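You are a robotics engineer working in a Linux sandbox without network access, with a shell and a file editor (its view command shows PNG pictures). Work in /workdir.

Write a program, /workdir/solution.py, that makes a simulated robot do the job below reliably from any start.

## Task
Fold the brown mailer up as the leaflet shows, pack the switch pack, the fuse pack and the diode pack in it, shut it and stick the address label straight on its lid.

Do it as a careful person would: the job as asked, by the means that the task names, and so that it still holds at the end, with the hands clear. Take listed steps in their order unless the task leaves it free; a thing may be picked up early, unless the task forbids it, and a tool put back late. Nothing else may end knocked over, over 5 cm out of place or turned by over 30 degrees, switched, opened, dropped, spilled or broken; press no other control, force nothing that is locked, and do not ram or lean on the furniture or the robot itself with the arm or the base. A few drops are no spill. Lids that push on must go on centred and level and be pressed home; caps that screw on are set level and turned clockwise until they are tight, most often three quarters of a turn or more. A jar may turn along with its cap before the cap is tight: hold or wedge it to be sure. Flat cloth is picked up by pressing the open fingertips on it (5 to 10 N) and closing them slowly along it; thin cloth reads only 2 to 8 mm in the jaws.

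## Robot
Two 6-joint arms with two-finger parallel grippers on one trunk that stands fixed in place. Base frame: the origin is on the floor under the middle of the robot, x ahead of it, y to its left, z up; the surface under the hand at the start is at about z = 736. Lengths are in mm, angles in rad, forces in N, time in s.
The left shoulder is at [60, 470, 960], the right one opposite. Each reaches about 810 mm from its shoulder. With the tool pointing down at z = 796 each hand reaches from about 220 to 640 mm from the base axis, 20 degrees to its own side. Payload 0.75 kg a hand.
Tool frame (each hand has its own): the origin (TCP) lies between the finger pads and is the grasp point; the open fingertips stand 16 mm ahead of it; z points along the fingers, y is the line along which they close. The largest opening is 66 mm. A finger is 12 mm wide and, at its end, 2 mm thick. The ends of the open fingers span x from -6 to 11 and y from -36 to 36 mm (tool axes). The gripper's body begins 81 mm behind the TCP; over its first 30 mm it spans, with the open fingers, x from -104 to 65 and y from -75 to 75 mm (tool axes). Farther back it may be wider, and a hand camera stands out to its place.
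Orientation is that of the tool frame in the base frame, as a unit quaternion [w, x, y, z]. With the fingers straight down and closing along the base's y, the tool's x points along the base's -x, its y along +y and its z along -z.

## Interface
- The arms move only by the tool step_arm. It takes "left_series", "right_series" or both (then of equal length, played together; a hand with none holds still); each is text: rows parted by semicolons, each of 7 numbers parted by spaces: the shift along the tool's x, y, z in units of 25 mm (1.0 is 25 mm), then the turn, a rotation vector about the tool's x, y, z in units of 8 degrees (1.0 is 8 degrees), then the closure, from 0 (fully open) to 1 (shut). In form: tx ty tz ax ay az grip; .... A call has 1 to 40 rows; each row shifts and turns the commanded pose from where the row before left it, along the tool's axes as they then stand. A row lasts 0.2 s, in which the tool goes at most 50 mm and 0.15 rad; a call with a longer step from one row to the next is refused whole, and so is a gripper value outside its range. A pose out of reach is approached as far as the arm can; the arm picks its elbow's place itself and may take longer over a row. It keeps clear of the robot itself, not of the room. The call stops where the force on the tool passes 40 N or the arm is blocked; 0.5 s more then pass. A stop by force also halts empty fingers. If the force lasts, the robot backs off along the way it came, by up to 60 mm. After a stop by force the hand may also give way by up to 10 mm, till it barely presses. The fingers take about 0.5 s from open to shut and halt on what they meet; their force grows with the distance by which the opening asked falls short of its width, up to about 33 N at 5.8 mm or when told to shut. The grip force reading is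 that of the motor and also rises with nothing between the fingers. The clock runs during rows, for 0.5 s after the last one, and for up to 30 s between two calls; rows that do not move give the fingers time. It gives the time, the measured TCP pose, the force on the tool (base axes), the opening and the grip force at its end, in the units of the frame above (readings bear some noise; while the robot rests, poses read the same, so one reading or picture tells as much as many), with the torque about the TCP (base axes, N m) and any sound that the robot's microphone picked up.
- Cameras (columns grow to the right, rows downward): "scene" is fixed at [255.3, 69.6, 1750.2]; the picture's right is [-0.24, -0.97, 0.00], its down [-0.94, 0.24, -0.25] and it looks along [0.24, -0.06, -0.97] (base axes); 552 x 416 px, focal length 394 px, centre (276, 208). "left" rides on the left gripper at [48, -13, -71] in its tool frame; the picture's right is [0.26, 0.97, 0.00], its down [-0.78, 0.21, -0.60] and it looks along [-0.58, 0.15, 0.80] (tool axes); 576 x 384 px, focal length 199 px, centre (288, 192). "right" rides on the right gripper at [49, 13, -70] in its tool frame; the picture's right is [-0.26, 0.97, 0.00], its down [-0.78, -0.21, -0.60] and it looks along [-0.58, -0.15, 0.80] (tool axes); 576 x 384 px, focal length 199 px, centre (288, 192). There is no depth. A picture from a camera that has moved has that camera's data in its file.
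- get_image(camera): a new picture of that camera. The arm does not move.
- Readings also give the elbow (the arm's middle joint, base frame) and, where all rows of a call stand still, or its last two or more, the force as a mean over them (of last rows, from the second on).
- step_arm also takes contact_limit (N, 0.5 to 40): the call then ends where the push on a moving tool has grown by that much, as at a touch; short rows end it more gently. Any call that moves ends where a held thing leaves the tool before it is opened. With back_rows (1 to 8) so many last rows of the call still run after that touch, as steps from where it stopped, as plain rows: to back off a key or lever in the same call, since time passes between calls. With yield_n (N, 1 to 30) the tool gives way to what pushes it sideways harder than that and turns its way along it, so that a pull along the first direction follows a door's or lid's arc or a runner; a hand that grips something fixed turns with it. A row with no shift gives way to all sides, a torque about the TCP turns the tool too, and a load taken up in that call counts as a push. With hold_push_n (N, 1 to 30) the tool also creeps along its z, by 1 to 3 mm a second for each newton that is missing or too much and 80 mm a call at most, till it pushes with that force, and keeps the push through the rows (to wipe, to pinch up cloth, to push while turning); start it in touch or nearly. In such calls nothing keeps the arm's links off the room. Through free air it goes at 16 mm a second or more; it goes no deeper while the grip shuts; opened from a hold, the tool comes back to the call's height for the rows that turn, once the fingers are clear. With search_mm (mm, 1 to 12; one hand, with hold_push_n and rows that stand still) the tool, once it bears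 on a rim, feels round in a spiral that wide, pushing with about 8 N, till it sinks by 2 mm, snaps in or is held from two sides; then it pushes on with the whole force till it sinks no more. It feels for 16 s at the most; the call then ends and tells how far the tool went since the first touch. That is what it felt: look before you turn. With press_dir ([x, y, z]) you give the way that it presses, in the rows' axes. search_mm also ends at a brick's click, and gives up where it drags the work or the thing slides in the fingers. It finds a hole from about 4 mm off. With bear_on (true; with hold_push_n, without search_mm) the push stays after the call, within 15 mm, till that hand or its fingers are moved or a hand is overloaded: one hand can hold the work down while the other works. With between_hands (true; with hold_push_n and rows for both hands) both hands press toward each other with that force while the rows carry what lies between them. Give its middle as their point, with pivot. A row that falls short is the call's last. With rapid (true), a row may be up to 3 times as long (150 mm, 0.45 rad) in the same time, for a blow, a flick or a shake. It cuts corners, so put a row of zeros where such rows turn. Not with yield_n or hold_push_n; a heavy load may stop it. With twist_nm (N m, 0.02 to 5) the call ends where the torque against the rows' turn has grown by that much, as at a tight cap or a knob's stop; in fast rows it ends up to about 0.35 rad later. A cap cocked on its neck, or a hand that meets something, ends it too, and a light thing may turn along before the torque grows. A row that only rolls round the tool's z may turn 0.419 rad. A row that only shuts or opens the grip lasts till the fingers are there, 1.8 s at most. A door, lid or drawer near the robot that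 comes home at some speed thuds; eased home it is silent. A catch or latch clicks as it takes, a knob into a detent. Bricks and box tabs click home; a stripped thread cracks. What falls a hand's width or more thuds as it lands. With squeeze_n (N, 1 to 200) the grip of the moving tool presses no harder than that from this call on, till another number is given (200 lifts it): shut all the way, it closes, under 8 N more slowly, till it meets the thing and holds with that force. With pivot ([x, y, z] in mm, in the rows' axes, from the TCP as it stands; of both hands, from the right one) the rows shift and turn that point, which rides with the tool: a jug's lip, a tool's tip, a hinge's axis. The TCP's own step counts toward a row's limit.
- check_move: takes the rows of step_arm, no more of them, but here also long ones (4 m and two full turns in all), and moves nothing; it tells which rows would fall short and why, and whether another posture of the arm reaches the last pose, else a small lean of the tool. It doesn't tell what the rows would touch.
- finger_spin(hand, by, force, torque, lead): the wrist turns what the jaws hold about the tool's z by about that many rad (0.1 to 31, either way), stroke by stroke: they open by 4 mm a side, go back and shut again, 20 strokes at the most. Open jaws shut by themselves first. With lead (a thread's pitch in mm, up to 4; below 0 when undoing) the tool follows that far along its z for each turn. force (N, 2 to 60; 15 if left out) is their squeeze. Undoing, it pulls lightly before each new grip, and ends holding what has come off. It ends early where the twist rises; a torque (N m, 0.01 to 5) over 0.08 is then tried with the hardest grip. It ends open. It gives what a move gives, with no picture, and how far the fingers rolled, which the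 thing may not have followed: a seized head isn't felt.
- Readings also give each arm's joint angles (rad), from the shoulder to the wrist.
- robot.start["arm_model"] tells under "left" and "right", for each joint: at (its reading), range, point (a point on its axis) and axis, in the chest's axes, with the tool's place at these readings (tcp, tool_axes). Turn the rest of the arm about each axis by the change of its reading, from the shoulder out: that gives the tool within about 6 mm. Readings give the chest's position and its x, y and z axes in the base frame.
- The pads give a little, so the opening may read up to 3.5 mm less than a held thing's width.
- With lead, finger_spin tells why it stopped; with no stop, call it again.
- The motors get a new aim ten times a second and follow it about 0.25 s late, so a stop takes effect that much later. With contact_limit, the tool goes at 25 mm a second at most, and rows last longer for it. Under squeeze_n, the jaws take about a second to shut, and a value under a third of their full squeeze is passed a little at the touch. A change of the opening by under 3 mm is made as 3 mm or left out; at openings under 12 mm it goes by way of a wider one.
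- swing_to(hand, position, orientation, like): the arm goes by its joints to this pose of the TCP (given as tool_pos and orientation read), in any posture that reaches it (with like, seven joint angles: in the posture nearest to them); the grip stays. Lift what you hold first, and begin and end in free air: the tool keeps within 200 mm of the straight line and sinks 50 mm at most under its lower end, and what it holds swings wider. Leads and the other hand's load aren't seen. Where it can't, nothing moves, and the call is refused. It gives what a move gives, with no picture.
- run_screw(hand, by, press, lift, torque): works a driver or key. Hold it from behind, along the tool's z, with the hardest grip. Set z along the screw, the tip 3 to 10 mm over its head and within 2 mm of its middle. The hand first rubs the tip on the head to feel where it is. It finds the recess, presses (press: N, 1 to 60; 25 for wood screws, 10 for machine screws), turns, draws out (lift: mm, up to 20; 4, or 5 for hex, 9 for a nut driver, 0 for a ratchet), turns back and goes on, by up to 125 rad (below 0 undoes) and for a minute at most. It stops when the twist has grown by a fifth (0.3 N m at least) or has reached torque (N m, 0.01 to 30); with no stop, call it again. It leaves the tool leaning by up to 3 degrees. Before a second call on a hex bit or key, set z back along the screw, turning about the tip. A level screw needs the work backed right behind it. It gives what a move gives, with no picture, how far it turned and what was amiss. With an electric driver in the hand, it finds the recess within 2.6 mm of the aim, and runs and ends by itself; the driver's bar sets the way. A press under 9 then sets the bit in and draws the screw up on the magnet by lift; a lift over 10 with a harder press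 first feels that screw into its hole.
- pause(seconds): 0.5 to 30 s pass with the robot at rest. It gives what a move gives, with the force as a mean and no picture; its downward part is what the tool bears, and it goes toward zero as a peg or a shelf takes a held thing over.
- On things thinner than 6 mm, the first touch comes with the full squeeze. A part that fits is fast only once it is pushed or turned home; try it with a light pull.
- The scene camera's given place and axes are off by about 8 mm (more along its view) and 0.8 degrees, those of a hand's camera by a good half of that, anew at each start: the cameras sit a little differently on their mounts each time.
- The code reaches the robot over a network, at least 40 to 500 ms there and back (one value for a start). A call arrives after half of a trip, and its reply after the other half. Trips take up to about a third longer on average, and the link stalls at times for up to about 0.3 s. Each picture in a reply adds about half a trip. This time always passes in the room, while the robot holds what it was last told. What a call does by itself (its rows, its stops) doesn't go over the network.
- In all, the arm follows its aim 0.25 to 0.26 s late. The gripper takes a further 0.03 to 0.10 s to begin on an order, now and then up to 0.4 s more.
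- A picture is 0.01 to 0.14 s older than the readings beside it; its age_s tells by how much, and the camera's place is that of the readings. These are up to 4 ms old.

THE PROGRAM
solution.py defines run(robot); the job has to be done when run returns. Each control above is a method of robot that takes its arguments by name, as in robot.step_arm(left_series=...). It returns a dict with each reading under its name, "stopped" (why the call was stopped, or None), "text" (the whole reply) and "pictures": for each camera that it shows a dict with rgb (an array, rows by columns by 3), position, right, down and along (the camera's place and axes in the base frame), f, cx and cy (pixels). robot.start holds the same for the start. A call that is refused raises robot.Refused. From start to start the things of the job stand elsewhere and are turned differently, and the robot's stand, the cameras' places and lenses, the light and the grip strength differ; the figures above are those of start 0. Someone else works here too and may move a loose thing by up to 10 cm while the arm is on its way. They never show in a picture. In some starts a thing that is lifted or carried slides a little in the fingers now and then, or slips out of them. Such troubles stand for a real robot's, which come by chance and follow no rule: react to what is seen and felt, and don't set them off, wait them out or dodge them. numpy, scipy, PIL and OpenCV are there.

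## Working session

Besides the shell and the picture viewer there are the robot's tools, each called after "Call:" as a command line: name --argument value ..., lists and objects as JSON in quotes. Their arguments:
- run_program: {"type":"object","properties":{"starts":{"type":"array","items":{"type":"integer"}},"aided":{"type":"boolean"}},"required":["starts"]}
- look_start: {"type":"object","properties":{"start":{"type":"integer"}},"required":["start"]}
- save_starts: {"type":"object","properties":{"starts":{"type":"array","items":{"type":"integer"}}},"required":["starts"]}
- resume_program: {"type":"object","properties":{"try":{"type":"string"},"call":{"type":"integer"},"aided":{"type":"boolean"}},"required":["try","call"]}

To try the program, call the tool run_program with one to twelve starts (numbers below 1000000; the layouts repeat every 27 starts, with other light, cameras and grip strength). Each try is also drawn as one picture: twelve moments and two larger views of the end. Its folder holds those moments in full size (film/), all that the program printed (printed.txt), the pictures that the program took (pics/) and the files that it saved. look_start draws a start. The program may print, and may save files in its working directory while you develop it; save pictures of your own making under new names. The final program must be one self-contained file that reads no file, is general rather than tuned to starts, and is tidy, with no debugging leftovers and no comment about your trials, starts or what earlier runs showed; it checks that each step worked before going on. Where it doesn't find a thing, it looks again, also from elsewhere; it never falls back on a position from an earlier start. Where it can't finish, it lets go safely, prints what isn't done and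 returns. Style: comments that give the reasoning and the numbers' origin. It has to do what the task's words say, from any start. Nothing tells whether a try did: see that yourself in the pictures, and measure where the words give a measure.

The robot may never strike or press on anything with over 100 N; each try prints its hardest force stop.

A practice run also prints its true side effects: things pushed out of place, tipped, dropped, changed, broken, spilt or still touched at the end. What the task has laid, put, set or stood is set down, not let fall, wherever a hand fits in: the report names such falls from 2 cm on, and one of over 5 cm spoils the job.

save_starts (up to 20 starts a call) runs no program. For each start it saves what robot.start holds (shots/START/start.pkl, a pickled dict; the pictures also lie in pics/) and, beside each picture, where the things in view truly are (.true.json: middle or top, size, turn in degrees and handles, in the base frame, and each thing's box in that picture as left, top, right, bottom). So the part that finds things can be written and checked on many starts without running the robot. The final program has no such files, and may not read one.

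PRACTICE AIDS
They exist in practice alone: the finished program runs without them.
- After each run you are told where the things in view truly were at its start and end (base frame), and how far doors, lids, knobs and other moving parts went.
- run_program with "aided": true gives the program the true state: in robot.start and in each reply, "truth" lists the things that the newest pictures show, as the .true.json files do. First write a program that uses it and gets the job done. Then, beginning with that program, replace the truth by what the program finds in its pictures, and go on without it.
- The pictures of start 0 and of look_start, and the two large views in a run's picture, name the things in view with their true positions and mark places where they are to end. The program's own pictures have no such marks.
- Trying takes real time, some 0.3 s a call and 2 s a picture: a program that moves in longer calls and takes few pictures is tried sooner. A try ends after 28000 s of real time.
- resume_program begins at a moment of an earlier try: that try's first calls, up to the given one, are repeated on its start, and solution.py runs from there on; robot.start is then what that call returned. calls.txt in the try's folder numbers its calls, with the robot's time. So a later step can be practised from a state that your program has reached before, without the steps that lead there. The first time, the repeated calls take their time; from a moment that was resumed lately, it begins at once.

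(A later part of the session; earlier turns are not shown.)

Call:
run_program --starts '[7]' --aided true

```text
start 7: the program ran to its end; ended at 34 s after 23 calls; force stops 0; side effects: wp box is still touched; wp box right inner is still touched; picture: runs/009_start7/film.png
truly, at the start (base frame, mm): brown mailer middle [351.0, -141.0, 742.0], turned -96.0 degrees; switch pack middle [277.0, 38.0, 749.0], turned -58.0 degrees; brown mailer inside top [355.0, -141.0, 744.0], turned -96.0 degrees; fuse pack middle [323.0, 204.0, 749.0], turned -1.0 degrees; diode pack middle [436.0, 105.0, 749.0], turned -26.0 degrees; address label middle [576.0, 47.0, 816.0], turned -91.0 degrees; brown mailer right outer wall middle [339.0, -255.0, 742.0], turned to -0.0 degrees (shut 90.0, open 0.0); brown mailer right back ear middle [422.0, -252.0, 742.0], turned to 0.0 degrees (shut 90.0, open 0.0); brown mailer right wall top middle [336.0, -290.0, 742.0], turned to -0.0 degrees (shut 90.0, open 0.0); brown mailer back wall middle [434.0, -150.0, 742.0], turned to -0.0 degrees (shut 90.0, open 0.0); brown mailer right front ear middle [259.0, -234.0, 742.0], turned to -0.0 degrees (shut 90.0, open 0.0); brown mailer front wall middle [269.0, -132.0, 742.0], turned to 0.0 degrees (shut 90.0, open 0.0); brown mailer right inner wall middle [332.0, -324.0, 742.0], turned to -0.0 degrees (shut 90.0, open 0.0); brown mailer left inner wall middle [371.0, 42.0, 742.0], turned to -0.0 degrees (shut 90.0, open 0.0); brown mailer right lid wing middle [505.0, -253.0, 742.0], turned to 0.0 degrees (shut 90.0, open 0.0); brown mailer lid middle [515.0, -158.0, 742.0], turned to -0.0 degrees (shut 90.0, open 0.0)
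truly, at the end (base frame, mm): brown mailer middle [356.0, -151.0, 742.0], turned -95.0 degrees; switch pack middle [277.0, 38.0, 749.0], turned -58.0 degrees; brown mailer inside top [360.0, -151.0, 744.0], turned -95.0 degrees; fuse pack middle [323.0, 204.0, 749.0], turned -1.0 degrees; diode pack middle [436.0, 105.0, 749.0], turned -26.0 degrees; address label middle [576.0, 47.0, 816.0], turned -91.0 degrees; brown mailer right inner wall middle [340.0, -334.0, 743.0], turned to 0.0 degrees (shut 90.0, open 0.0); brown mailer left outer wall middle [366.0, -36.0, 743.0], turned to 0.0 degrees (shut 90.0, open 0.0); brown mailer right wall top middle [343.0, -300.0, 743.0], turned to 0.0 degrees (shut 90.0, open 0.0); brown mailer left back ear middle [447.0, -56.0, 743.0], turned to 0.0 degrees (shut 90.0, open 0.0); brown mailer back wall middle [439.0, -158.0, 743.0], turned to 0.0 degrees (shut 90.0, open 0.0); brown mailer left front ear middle [284.0, -42.0, 743.0], turned to 0.0 degrees (shut 90.0, open 0.0); brown mailer left wall top middle [370.0, -2.0, 743.0], turned to -0.0 degrees (shut 90.0, open 0.0); brown mailer front wall middle [274.0, -144.0, 743.0], turned to 0.0 degrees (shut 90.0, open 0.0); brown mailer right outer wall middle [346.0, -266.0, 743.0], turned to 0.1 degrees (shut 90.0, open 0.0); brown mailer right back ear middle [429.0, -260.0, 743.0], turned to 0.0 degrees (shut 90.0, open 0.0)
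truly, parts that move: brown mailer right outer wall turns from 90 (shut) to 0 (open) degrees: -0 at the start, -0 to 0.1 on the way, 0.1 at the end; brown mailer right back ear turns from 90 (shut) to 0 (open) degrees: 0 at the start, 0 to 0 on the way, 0 at the end; brown mailer right wall top turns from 90 (shut) to 0 (open) degrees: -0 at the start, -0 to -0 on the way, 0 at the end; brown mailer back wall turns from 90 (shut) to 0 (open) degrees: -0 at the start, -0 to -0 on the way, 0 at the end; brown mailer right front ear turns from 90 (shut) to 0 (open) degrees: -0 at the start, -0 to -0 on the way, -0 at the end; brown mailer front wall turns from 90 (shut) to 0 (open) degrees: 0 at the start, 0 to 0 on the way, 0 at the end; brown mailer right inner wall turns from 90 (shut) to 0 (open) degrees: -0 at the start, -0 to -0 on the way, 0 at the end; brown mailer left inner wall turns from 90 (shut) to 0 (open) degrees: -0 at the start, -0 to -0 on the way, -0 at the end
8 L [-52.9  -0.1   5. ] [ 0 -1 13] M[351,-141,742]/-96/0
11 R [222.6  25.8   0.5] [ 2 -7 14] M[351,-141,742]/-96/0
12 4 [-52.7   0.7   4.8] [-15 -10  15] M[352,-141,742]/-96/0
13 4 [222.9  25.9   0.5] [ 1 -7 15] M[352,-141,742]/-96/0
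14 8 [-50.5   2.    5. ] [-16 -10  16] M[353,-144,742]/-96/0
15 8 [222.9  25.9   0.5] [ 1 -7 15] M[353,-144,742]/-96/0
16 12 [-47.3   3.4   5.2] [-16  -9  15] M[354,-147,742]/-96/0
17 12 [222.9  25.9   0.5] [ 0 -7 14] M[354,-147,742]/-96/0
18 16 [-45.    4.3   4.8] [-18  -9  16] M[355,-150,742]/-96/0
19 16 [223.   27.4   0.3] [ 0 -6 13] M[355,-150,742]/-96/0
20 22 [-41.6   6.1   4.4] [-22 -11  18] M[356,-151,742]/-95/0
21 22 [223.9  28.3   0.5] [ 2 -6 14] M[356,-151,742]/-95/0
22 30 [-34.3   9.    5.1] [-22 -10  18] M[356,-151,742]/-95/0
23 30 [223.9  28.3   0.5] [ 3 -5 13] M[356,-151,742]/-95/0
```

```bash
cd /workdir; cat > solution.py <<'E'
import sys; sys.path.insert(0,'/workdir/dev')
from mot import *
def run(robot):
    e=Exp(robot); b,L,R,M,rep=e.b,e.L,e.R,e.M,e.rep
    try:
        el=np.radians(30); F=np.array([3.7,-33,15.5]); R.at=F
        Rs=e.Rm@frame([-np.cos(el),0,-np.sin(el)],[0,-1,0])
        R.run(R.joint(M(235,25,60),Rs,0,F)); R.go((M(219,25,6),),at=F); R.settle(at=F)
        RL=frame([.25,-.5,-1],[-1,0,0])
        L.run(L.joint(M(-55,0,50),RL,1)); L.go((M(-55,0,20),)); L.settle()
        L.go((M(-55,0,4),),v=5); L.F=np.array([0,0,-8.]); L.go((None,)); rep('L',L)
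        R.go((M(219,25,1),),at=F,v=3); rep('R',R,F,'right')
        R.go((M(215,25,1),),at=F,v=2); rep('R',R,F)
        R.F=e.Rm@[-4,0,0]; R.go((None,)); rep('push',R,F)
        for z in(3,6,10,15,20): R.go((M(215-z*z/200,25,z),),at=F,v=1.5); rep(z,R,F)
        R.F*=0
        for x,z in((205,20),(195,25),(185,30),(180,45),(175,60),(175,40),(175,20)): R.go((M(x,25,z),),at=F,v=4); rep(z,R,F,'right')
    finally: b.save()
E
```

```text
(no output)
```

Call:
run_program --starts '[7]' --aided true

```text
start 7: the program ran to its end; ended at 53 s after 35 calls; force stops 0; side effects: wp box is still touched; picture: runs/010_start7/film.png
truly, at the start (base frame, mm): brown mailer middle [351.0, -141.0, 742.0], turned -96.0 degrees; switch pack middle [277.0, 38.0, 749.0], turned -58.0 degrees; brown mailer inside top [355.0, -141.0, 744.0], turned -96.0 degrees; fuse pack middle [323.0, 204.0, 749.0], turned -1.0 degrees; diode pack middle [436.0, 105.0, 749.0], turned -26.0 degrees; address label middle [576.0, 47.0, 816.0], turned -91.0 degrees; brown mailer right outer wall middle [339.0, -255.0, 742.0], turned to -0.0 degrees (shut 90.0, open 0.0); brown mailer right back ear middle [422.0, -252.0, 742.0], turned to 0.0 degrees (shut 90.0, open 0.0); brown mailer right wall top middle [336.0, -290.0, 742.0], turned to -0.0 degrees (shut 90.0, open 0.0); brown mailer back wall middle [434.0, -150.0, 742.0], turned to -0.0 degrees (shut 90.0, open 0.0); brown mailer right front ear middle [259.0, -234.0, 742.0], turned to -0.0 degrees (shut 90.0, open 0.0); brown mailer front wall middle [269.0, -132.0, 742.0], turned to 0.0 degrees (shut 90.0, open 0.0); brown mailer right inner wall middle [332.0, -324.0, 742.0], turned to -0.0 degrees (shut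 90.0, open 0.0); brown mailer left inner wall middle [371.0, 42.0, 742.0], turned to -0.0 degrees (shut 90.0, open 0.0); brown mailer right lid wing middle [505.0, -253.0, 742.0], turned to 0.0 degrees (shut 90.0, open 0.0); brown mailer lid middle [515.0, -158.0, 742.0], turned to -0.0 degrees (shut 90.0, open 0.0)
truly, at the end (base frame, mm): brown mailer middle [355.0, -129.0, 742.0], turned -95.0 degrees; switch pack middle [277.0, 40.0, 749.0], turned -57.0 degrees; brown mailer inside top [359.0, -130.0, 744.0], turned -95.0 degrees; fuse pack middle [323.0, 204.0, 749.0], turned -1.0 degrees; diode pack middle [436.0, 105.0, 749.0], turned -26.0 degrees; address label middle [576.0, 47.0, 816.0], turned -91.0 degrees; brown mailer right inner wall middle [338.0, -312.0, 747.0], turned to 9.6 degrees (shut 90.0, open 0.0); brown mailer left outer wall middle [365.0, -15.0, 743.0], turned to 0.0 degrees (shut 90.0, open 0.0); brown mailer right wall top middle [341.0, -279.0, 743.0], turned to -1.6 degrees (shut 90.0, open 0.0); brown mailer right outer wall middle [345.0, -244.0, 743.0], turned to 0.1 degrees (shut 90.0, open 0.0); brown mailer left front ear middle [283.0, -20.0, 743.0], turned to 0.0 degrees (shut 90.0, open 0.0); brown mailer left back ear middle [445.0, -35.0, 743.0], turned to 0.0 degrees (shut 90.0, open 0.0); brown mailer front wall middle [273.0, -122.0, 743.0], turned to 0.0 degrees (shut 90.0, open 0.0); brown mailer left wall top middle [368.0, 20.0, 743.0], turned to -0.0 degrees (shut 90.0, open 0.0); brown mailer back wall middle [438.0, -137.0, 742.0], turned to 0.0 degrees (shut 90.0, open 0.0); brown mailer right back ear middle [427.0, -239.0, 743.0], turned to 0.0 degrees (shut 90.0, open 0.0)
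truly, parts that move: brown mailer right outer wall turns from 90 (shut) to 0 (open) degrees: -0 at the start, -0 to 3.5 on the way, 0.1 at the end; brown mailer right back ear turns from 90 (shut) to 0 (open) degrees: 0 at the start, 0 to 0 on the way, 0 at the end; brown mailer right wall top turns from 90 (shut) to 0 (open) degrees: -0 at the start, -1.6 to 14.5 on the way, -1.6 at the end; brown mailer back wall turns from 90 (shut) to 0 (open) degrees: -0 at the start, -0 to -0 on the way, 0 at the end; brown mailer right front ear turns from 90 (shut) to 0 (open) degrees: -0 at the start, -0 to -0 on the way, -0 at the end; brown mailer front wall turns from 90 (shut) to 0 (open) degrees: 0 at the start, 0 to 0 on the way, 0 at the end; brown mailer right inner wall turns from 90 (shut) to 0 (open) degrees: -0 at the start, -0 to 29.7 on the way, 9.6 at the end; brown mailer left inner wall turns from 90 (shut) to 0 (open) degrees: -0 at the start, -0 to -0 on the way, 0 at the end
12 L [-53.8  -0.1   4.8] [-6 -5 13] M[352,-141,742]/-96/0
14 R [219.   26.    1.9] [ 0 -6  6] M[352,-141,742]/-96/0
15 R [215.4  27.6   2. ] [3 1 4] M[352,-141,742]/-96/0
16 push [215.1  28.3   2.1] [5 3 2] M[352,-141,742]/-96/0
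17 3 [214.9  26.2   3.3] [  6   7 -10] M[352,-141,742]/-96/0
18 6 [214.7  26.2   6.8] [  5   7 -10] M[352,-141,742]/-96/0 Rt2 Ri2
19 10 [214.4  26.2  10.8] [  5   7 -10] M[352,-141,742]/-96/0 Ro1 Rt3 Ri3
20 15 [213.6  26.3  15.5] [  5   7 -11] M[352,-141,742]/-96/0 Ro2 Rt4 Ri3
21 20 [213.   26.3  20.5] [  5   7 -10] M[352,-141,742]/-96/0 Ro4 Rt5 Ri5
23 20 [211.2  29.3  19.6] [13  6 -7] M[352,-141,742]/-95/0 Rt8 Ri8
25 25 [204.4  34.3  26.2] [17  8 -3] M[354,-137,742]/-95/0 Rt10 Ri12
27 30 [194.2  36.   32.8] [15  9 -2] M[356,-130,742]/-94/0 Rt12 Ri16
29 45 [183.9  31.2  46.4] [ 4 10 -8] M[355,-129,742]/-95/0 Rt14 Ri30
31 60 [175.6  26.   60.1] [-1  8 -9] M[355,-129,742]/-95/0 Rt-2 Ri10
33 40 [175.2  26.3  40.6] [ 2 -5  6] M[355,-129,742]/-95/0 Rt-2 Ri10
35 20 [174.9  25.5  20.1] [ 1 -7  6] M[355,-129,742]/-95/0 Rt-2 Ri10
```

```bash
cd /workdir
python3 - <<'E'
import sys; sys.path.insert(0,'/workdir/dev')
from base import *
import cv2
ims=[]
for z,ss in((833,(13,6,3,24)),(None,(13,6,3,24))):
  row=[]
  for s in ss:
    pic=pickle.load(open(f'shots/{s}/start.pkl','rb'))['pictures']['scene']
    k=3.2; y,x=np.meshgrid(np.arange(650,-750,-k),np.arange(400 if z else 1000,-100,-k))
    c=(np.stack([x,y,x*0+(z or 738)],-1)-pic['position'])@np.c_[pic['right'],pic['down'],pic['along']]
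    im=cv2.remap((255*(pic['rgb']/255)**.7).astype(np.uint8),(c[...,:2]/c[...,2:]*pic['f']+[pic['cx']-.5,pic['cy']-.5]).astype(np.float32),None,cv2.INTER_LINEAR)
    for v in range(0,int(x.max()),100): im[int((x.max()-v)/k),::3]=(255,0,0) if v%500==0 else (255,255,0)
    for v in range(-700,601,100): im[::3,int((650-v)/k)]=(255,0,0) if v%500==0 else (255,255,0)
    row.append(im)
  ims.append(np.hstack(row))
cv2.imwrite('v/s.png',np.vstack(ims)[...,::-1])
E
```

```text
(no output)
```

View /workdir/v/s.png

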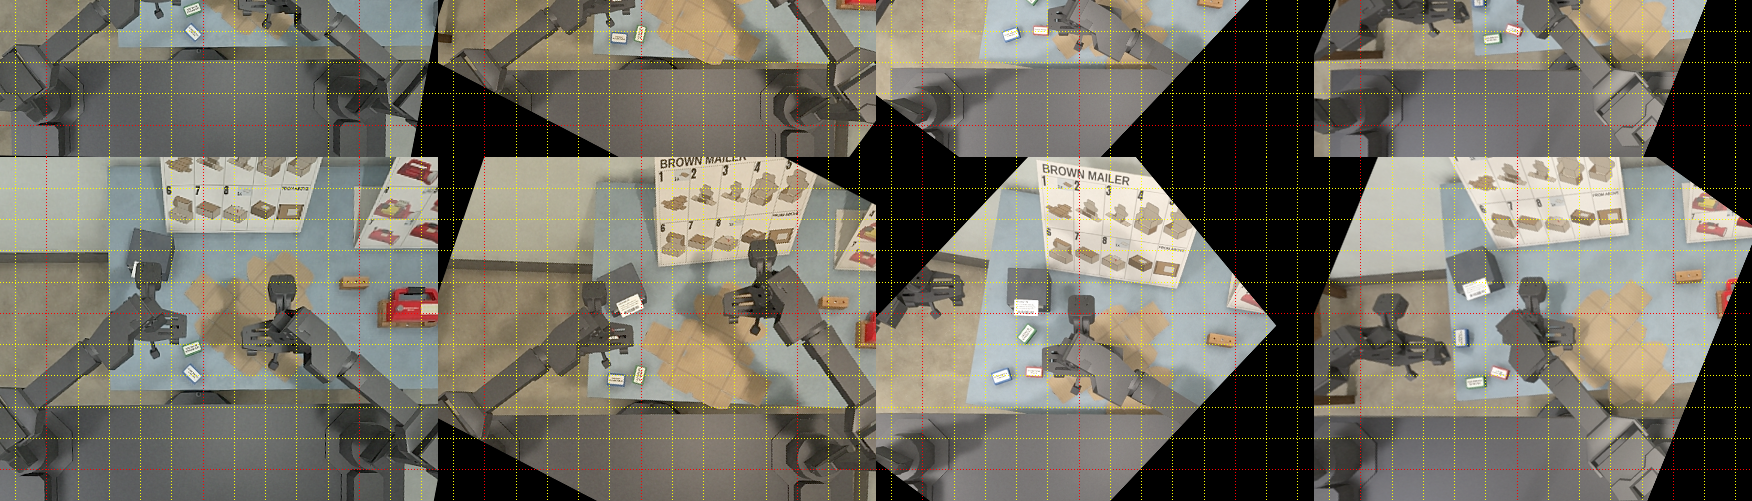

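Call:
save_starts --starts '[27,54,31,58,34]'

```text
shots/27: start.pkl, pics/000_scene.true.json, pics/000_right.true.json, pics/000_left.true.json
shots/54: start.pkl, pics/000_scene.true.json, pics/000_right.true.json, pics/000_left.true.json
shots/31: start.pkl, pics/000_scene.true.json, pics/000_right.true.json, pics/000_left.true.json
shots/58: start.pkl, pics/000_scene.true.json, pics/000_right.true.json, pics/000_left.true.json
shots/34: start.pkl, pics/000_scene.true.json, pics/000_right.true.json, pics/000_left.true.json
```

```bash
cd /workdir; python3 - <<'E'
import sys; sys.path.insert(0,'/workdir/dev')
from base import *
from tru import truth
import cv2
half=np.load('dev/half.npy'); poly=np.r_[half,(half*[-1,1])[::-1][1:-1]]
ims=[]
for s in list(range(27))+[0]:
    pic=pickle.load(open(f'shots/{s}/start.pkl','rb'))['pictures']['scene']; T=truth(s); m=T['brown mailer']
    k=2.9; y,x=np.meshgrid(np.arange(450,-700,-k),np.arange(850,130,-k))
    c=(np.stack([x,y,x*0+m['centre'][2]],-1)-pic['position'])@np.c_[pic['right'],pic['down'],pic['along']]
    im=cv2.remap((255*(pic['rgb']/255)**.7).astype(np.uint8),(c[...,:2]/c[...,2:]*pic['f']+[pic['cx']-.5,pic['cy']-.5]).astype(np.float32),None,cv2.INTER_LINEAR)
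    for v in range(200,int(x.max()),100): im[int((x.max()-v)/k),::4]=(255,0,0) if v%500==0 else (255,255,0)
    for v in range(-600,401,100): im[::4,int((450-v)/k)]=(255,0,0) if v%500==0 else (255,255,0)
    def dr(P,t,col):
        W=P@Rz(t['yaw'])[:2,:2].T+t['centre'][:2]; cv2.polylines(im,[np.c_[(450-W[:,1])/k,(850-W[:,0])/k].round().astype(np.int32)],True,col,1)
    dr(poly,m,(255,255,255)); sq=np.array([[-1,-1],[1,-1],[1,1],[-1,1]])/2
    for n in('switch pack','fuse pack','diode pack'): dr(sq*T[n]['size'][:2],T[n],(255,0,255))
    dr(sq*[120,118]+[0,60],T['address label'],(0,255,255))
    cv2.putText(im,str(s),(3,15),0,.6,(255,0,0),2); ims.append(im)
cv2.imwrite('v/s.png',np.vstack([np.hstack(ims[i:i+4]) for i in range(0,28,4)])[...,::-1])
for s in(0,27,54,4,31,58,7,34):
    T=truth(s); st=pickle.load(open(f'shots/{s}/start.pkl','rb')); print(s,[(T[n]['centre'],T[n]['yaw']) for n in('brown mailer','fuse pack','address label')],st['pictures']['scene']['position'],st['pictures']['scene']['f'],st['right_tool_pos'])
E
```

```text
0 [([406.0, -111.0, 738.0], -129.0), ([424.0, 185.0, 744.0], -158.0), ([674.0, 129.0, 812.0], -113.0)] [ 255.3   69.6 1750.2] 394.5 [279.0, -79.6, 1049.3]
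27 [([406.0, -111.0, 746.0], -129.0), ([424.0, 185.0, 752.0], -158.0), ([674.0, 129.0, 820.0], -113.0)] [ 356.5  182.2 1749.5] 418.0 [275.8, -91.0, 1052.8]
54 [([406.0, -111.0, 747.0], -129.0), ([424.0, 185.0, 754.0], -158.0), ([674.0, 129.0, 821.0], -113.0)] [ 233.8   43.6 1758.2] 410.4 [273.2, -98.3, 1061.2]
4 [([550.0, -93.0, 747.0], -41.0), ([647.0, 206.0, 753.0], -130.0), ([521.0, 258.0, 821.0], -44.0)] [ 349.5 -201.6 1786.7] 510.7 [340.2, -99.8, 1020.9]
31 [([393.0, 41.0, 746.0], -86.0), ([673.0, 184.0, 753.0], -175.0), ([620.0, 309.0, 820.0], -89.0)] [ -35.4  146.  2078.6] 571.5 [352.7, -25.8, 952.1]
58 [([322.0, -100.0, 743.0], -86.0), ([603.0, 42.0, 749.0], -175.0), ([550.0, 168.0, 817.0], -89.0)] [ -76.1   62.  2082.4] 571.5 [333.1, -122.2, 1052.6]
7 [([351.0, -141.0, 742.0], -96.0), ([323.0, 204.0, 749.0], -1.0), ([576.0, 47.0, 816.0], -91.0)] [ 193.    16.5 1790.4] 390.6 [364.8, -205.8, 1029.9]
34 [([351.0, -141.0, 741.0], -96.0), ([323.0, 204.0, 748.0], -1.0), ([576.0, 47.0, 815.0], -91.0)] [ -51.3   50.4 2078.1] 571.5 [332.8, -121.4, 1038.2]
```

View /workdir/v/s.png

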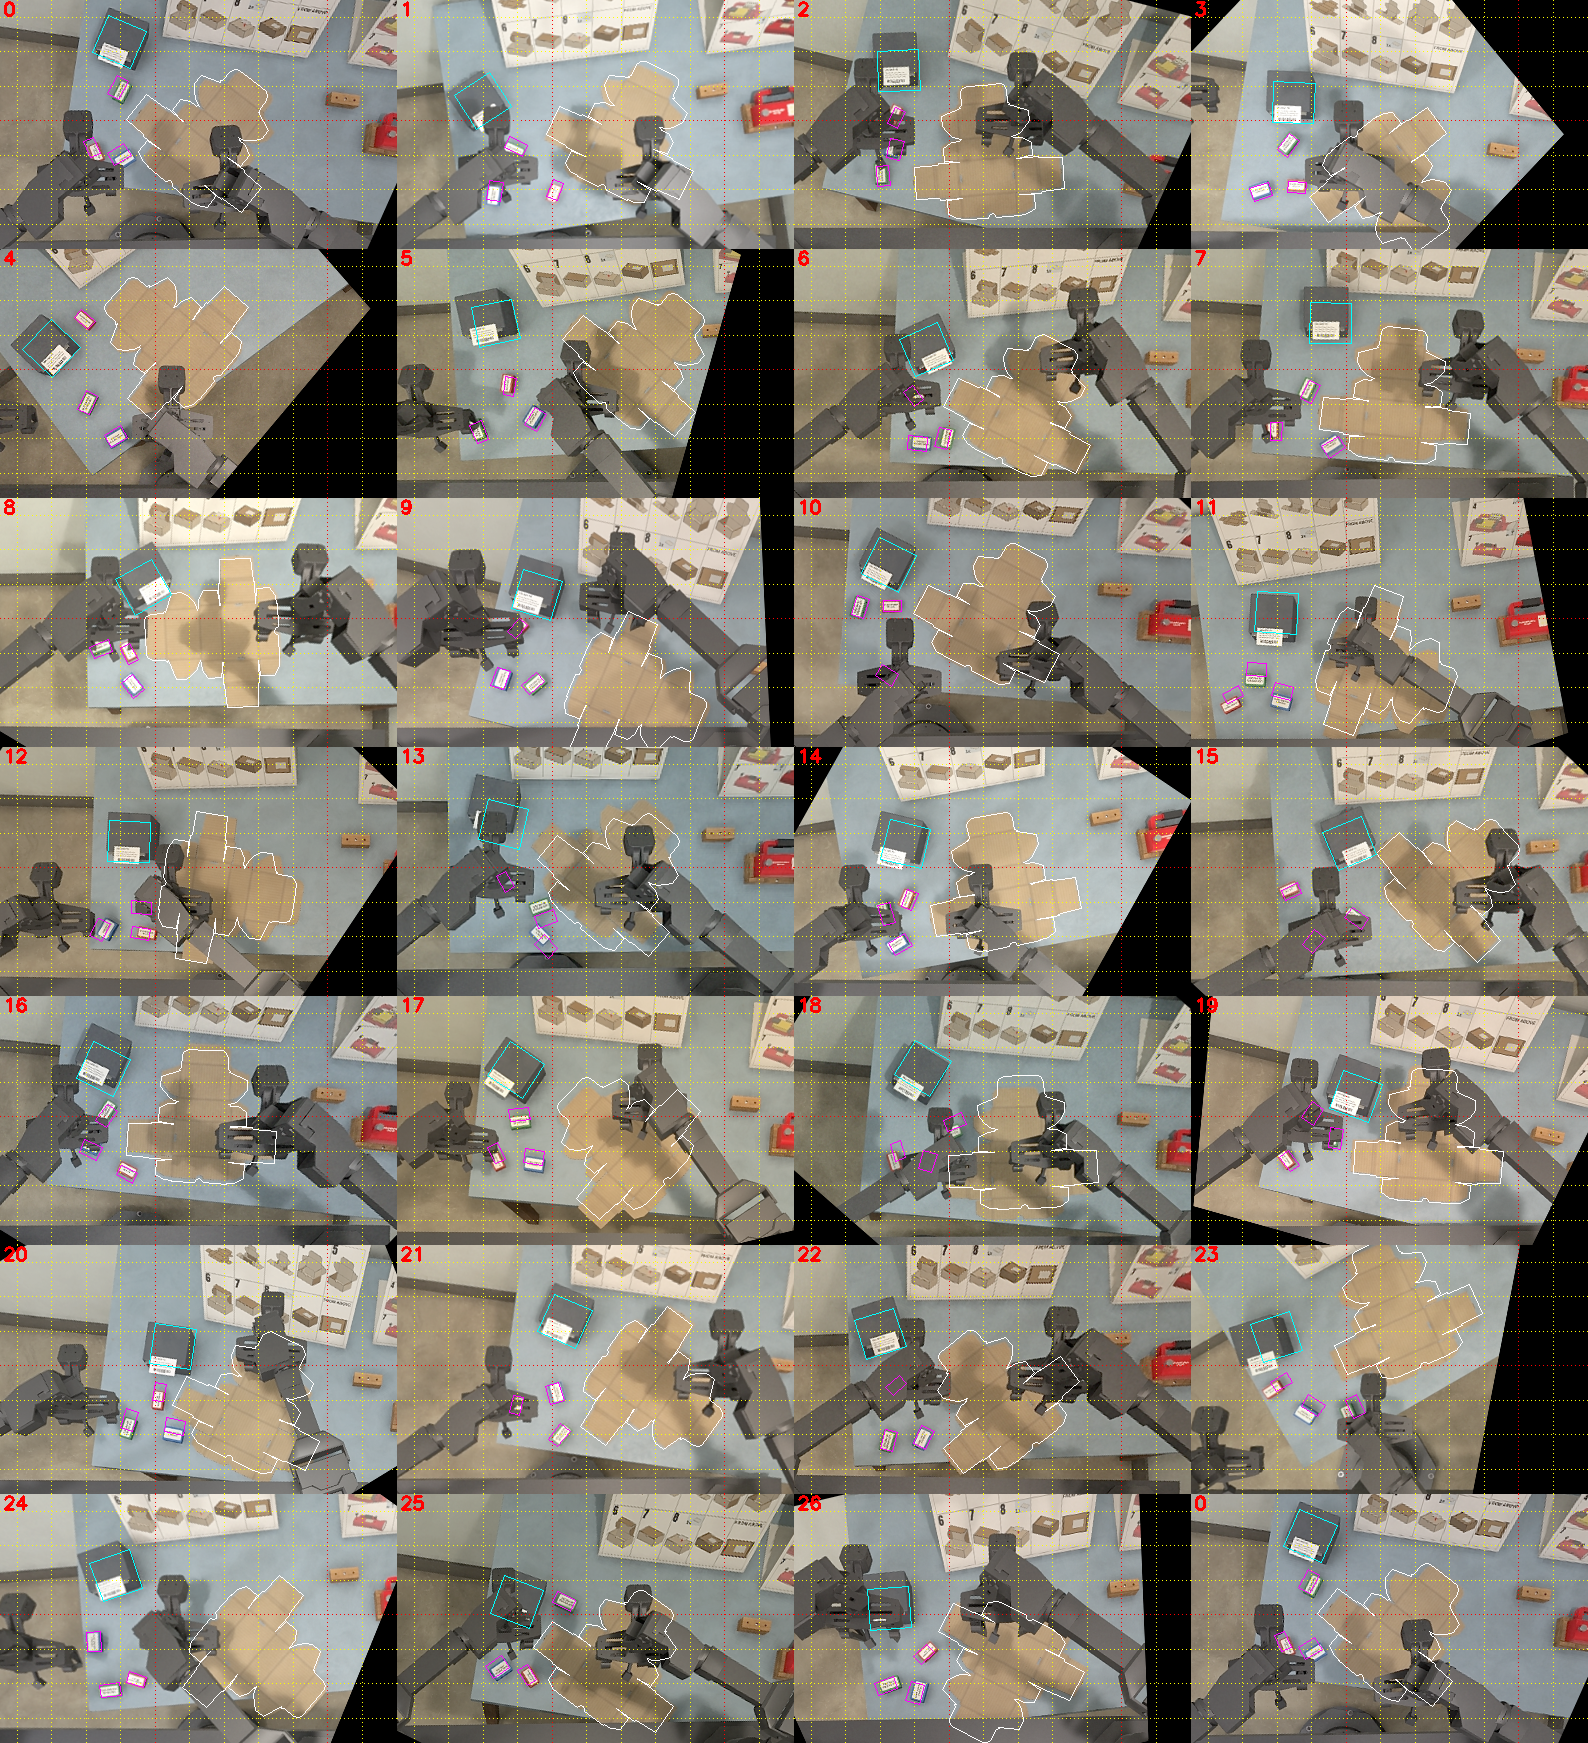

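```bash
cd /workdir
cat > solution.py <<'E'
import sys; sys.path.insert(0,'/workdir/dev')
from mot import *
def run(robot):
    e=Exp(robot); b,L,R,M,rep=e.b,e.L,e.R,e.M,e.rep
    try:
        L.run(L.joint([330,330,1000],DOWN))
        for (x,y,a),tw,d,N in(((0,0,0),-25,(0,0),5),((0,0,0),0,(40,-40),5),((115,0,90),-20,(0,0),5),((0,83,0),20,(0,0),5),((0,51.5,90),-20,(0,0),5),((100,53,90),20,(0,0),5),((0,0,0),-25,(0,0),12)):
            Rs=e.Rm@Rz(90+a)@DOWN; y0=np.degrees(logR(e.Rm)[2]); p0=M(x,y,0)
            R.run(R.joint(M(x,y,50),Rs,0)); R.go((M(x,y,12),)); R.settle()
            R.go((M(x,y,3),),v=4); R.F=np.array([0,0,-N]); R.go((None,)); rep('on')
            R.go((M(x,y,3)+np.r_[d,0],Rz(tw)@Rs),v=5,w=.04,hold=3); rep('tw'); print(np.degrees(logR(R.pose()[1]@Rs.T)))
            R.F*=0; R.go((R.tip()+[0,0,60],),v=10); e.upd('right'); print((x,y,a),tw,d,N,'->',np.degrees(logR(e.Rm)[2])-y0,M(x,y,0)-p0)
    finally: b.save()
E
```

```text
(no output)
```

Call:
run_program --starts '[7]' --aided true

```text
start 7: the program ran to its end; ended at 127 s after 69 calls; force stops 0; side effects: none; picture: runs/012_start7/film.png
truly, at the start (base frame, mm): brown mailer middle [351.0, -141.0, 742.0], turned -96.0 degrees; switch pack middle [277.0, 38.0, 749.0], turned -58.0 degrees; brown mailer inside top [355.0, -141.0, 744.0], turned -96.0 degrees; fuse pack middle [323.0, 204.0, 749.0], turned -1.0 degrees; diode pack middle [436.0, 105.0, 749.0], turned -26.0 degrees; address label middle [576.0, 47.0, 816.0], turned -91.0 degrees; brown mailer right outer wall middle [339.0, -255.0, 742.0], turned to -0.0 degrees (shut 90.0, open 0.0); brown mailer right back ear middle [422.0, -252.0, 742.0], turned to 0.0 degrees (shut 90.0, open 0.0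); brown mailer right wall top middle [336.0, -290.0, 742.0], turned to -0.0 degrees (shut 90.0, open 0.0); brown mailer back wall middle [434.0, -150.0, 742.0], turned to -0.0 degrees (shut 90.0, open 0.0); brown mailer right front ear middle [259.0, -234.0, 742.0], turned to -0.0 degrees (shut 90.0, open 0.0); brown mailer front wall middle [269.0, -132.0, 742.0], turned to 0.0 degrees (shut 90.0, open 0.0); brown mailer right inner wall middle [332.0, -324.0, 742.0], turned to -0.0 degrees (shut 90.0, open 0.0); brown mailer left inner wall middle [371.0, 42.0, 742.0], turned to -0.0 degrees (shut 90.0, open 0.0); brown mailer right lid wing middle [505.0, -253.0, 742.0], turned to 0.0 degrees (shut 90.0, open 0.0); brown mailer lid middle [515.0, -158.0, 742.0], turned to -0.0 degrees (shut 90.0, open 0.0)
truly, at the end (base frame, mm): brown mailer middle [375.0, -163.0, 743.0], turned -95.0 degrees; switch pack middle [277.0, 38.0, 749.0], turned -58.0 degrees; brown mailer inside top [379.0, -164.0, 744.0], turned -95.0 degrees; fuse pack middle [323.0, 204.0, 749.0], turned -1.0 degrees; diode pack middle [436.0, 105.0, 749.0], turned -26.0 degrees; address label middle [576.0, 47.0, 816.0], turned -91.0 degrees; brown mailer front wall middle [293.0, -156.0, 743.0], turned to 0.0 degrees (shut 90.0, open 0.0); brown mailer back wall middle [458.0, -170.0, 743.0], turned to -0.0 degrees (shut 90.0, open 0.0); brown mailer left outer wall middle [385.0, -49.0, 743.0], turned to 0.0 degrees (shut 90.0, open 0.0); brown mailer right outer wall middle [365.0, -278.0, 743.0], turned to 0.0 degrees (shut 90.0, open 0.0); brown mailer left front ear middle [303.0, -54.0, 743.0], turned to 0.0 degrees (shut 90.0, open 0.0); brown mailer right front ear middle [285.0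, -258.0, 743.0], turned to 0.0 degrees (shut 90.0, open 0.0); brown mailer left back ear middle [465.0, -68.0, 743.0], turned to 0.0 degrees (shut 90.0, open 0.0); brown mailer right back ear middle [447.0, -272.0, 743.0], turned to 0.0 degrees (shut 90.0, open 0.0); brown mailer left wall top middle [388.0, -14.0, 743.0], turned to -0.0 degrees (shut 90.0, open 0.0); brown mailer right wall top middle [362.0, -312.0, 743.0], turned to 0.2 degrees (shut 90.0, open 0.0)
truly, parts that move: brown mailer right outer wall turns from 90 (shut) to 0 (open) degrees: -0 at the start, -0 to -0 on the way, 0 at the end; brown mailer right back ear turns from 90 (shut) to 0 (open) degrees: 0 at the start, 0 to 0 on the way, 0 at the end; brown mailer right wall top turns from 90 (shut) to 0 (open) degrees: -0 at the start, -0 to 0.2 on the way, 0.2 at the end; brown mailer back wall turns from 90 (shut) to 0 (open) degrees: -0 at the start, -0 to -0 on the way, -0 at the end; brown mailer right front ear turns from 90 (shut) to 0 (open) degrees: -0 at the start, -0 to -0 on the way, 0 at the end; brown mailer front wall turns from 90 (shut) to 0 (open) degrees: 0 at the start, 0 to 0 on the way, 0 at the end; brown mailer right inner wall turns from 90 (shut) to 0 (open) degrees: -0 at the start, -0 to -0 on the way, -0 at the end; brown mailer left inner wall turns from 90 (shut) to 0 (open) degrees: -0 at the start, -0 to -0 on the way, -0 at the end
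6 on [ 0.  -1.3  3.2] [ 0  1 12] M[351,-141,742]/-96/0
7 tw [-0.7 -0.9  3.2] [-10   6  -2] M[355,-143,742]/-97/0
[  0.    0.1 -24.9]
(0, 0, 0) -25 (0, 0) 5 -> -1.0 [ 4. -2.  0.]
13 on [-0.3  0.1  3.3] [-7  5 14] M[356,-143,742]/-97/0
14 tw [29.7 39.9  3.3] [  5 -11  10] M[365,-152,742]/-96/0
[ 0.4  0.3 -0.2]
(0, 0, 0) 0 (40, -40) 5 -> 1.0 [11. -9.  0.]
24 on [116.   -0.4   2.7] [ 1 -1 15] M[366,-152,743]/-96/0
25 tw [112.8   0.2   2.8] [ 5 -7  5] M[368,-156,743]/-97/0
[  0.1  -0.  -19.8]
(115, 0, 90) -20 (0, 0) 5 -> -2.000000000000014 [-2.  -3.5  0. ]
35 on [ 0.3 84.5  3.2] [-8  7 13] M[368,-156,743]/-98/0
36 tw [-0.4 84.   3. ] [ 6 -6  7] M[372,-159,743]/-95/0
[ 0.  -0.  19.6]
(0, 83, 0) 20 (0, 0) 5 -> 3.0000000000000284 [3.5 1.3 0. ]
45 on [ 0.7 51.3  3. ] [ 6 -6 10] M[371,-159,742]/-95/0
46 tw [-0.1 51.5  3. ] [ 6 -7  9] M[371,-161,742]/-96/0
[ -0.2   0.  -18.6]
(0, 51.5, 90) -20 (0, 0) 5 -> -1.0000000000000142 [-0.1 -2.9  0. ]
55 on [101.2  51.    3.2] [ 4 -4  9] M[371,-161,743]/-96/0
56 tw [99.5 52.7  5. ] [-6  9 -6] M[368,-158,743]/-94/0
[-0.1  0.1 20. ]
(100, 53, 90) 20 (0, 0) 5 -> 2.0 [0.6 4.5 0. ]
66 on [ 0.6 -0.3  3.3] [-2  1 15] M[368,-158,742]/-94/0
67 tw [ 0.5 -4.8  3.6] [-7  2  3] M[375,-162,742]/-95/0
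[ -0.4   0.3 -24.2]
(0, 0, 0) -25 (0, 0) 12 -> -0.9999999999999858 [ 7. -5.  0.]
```

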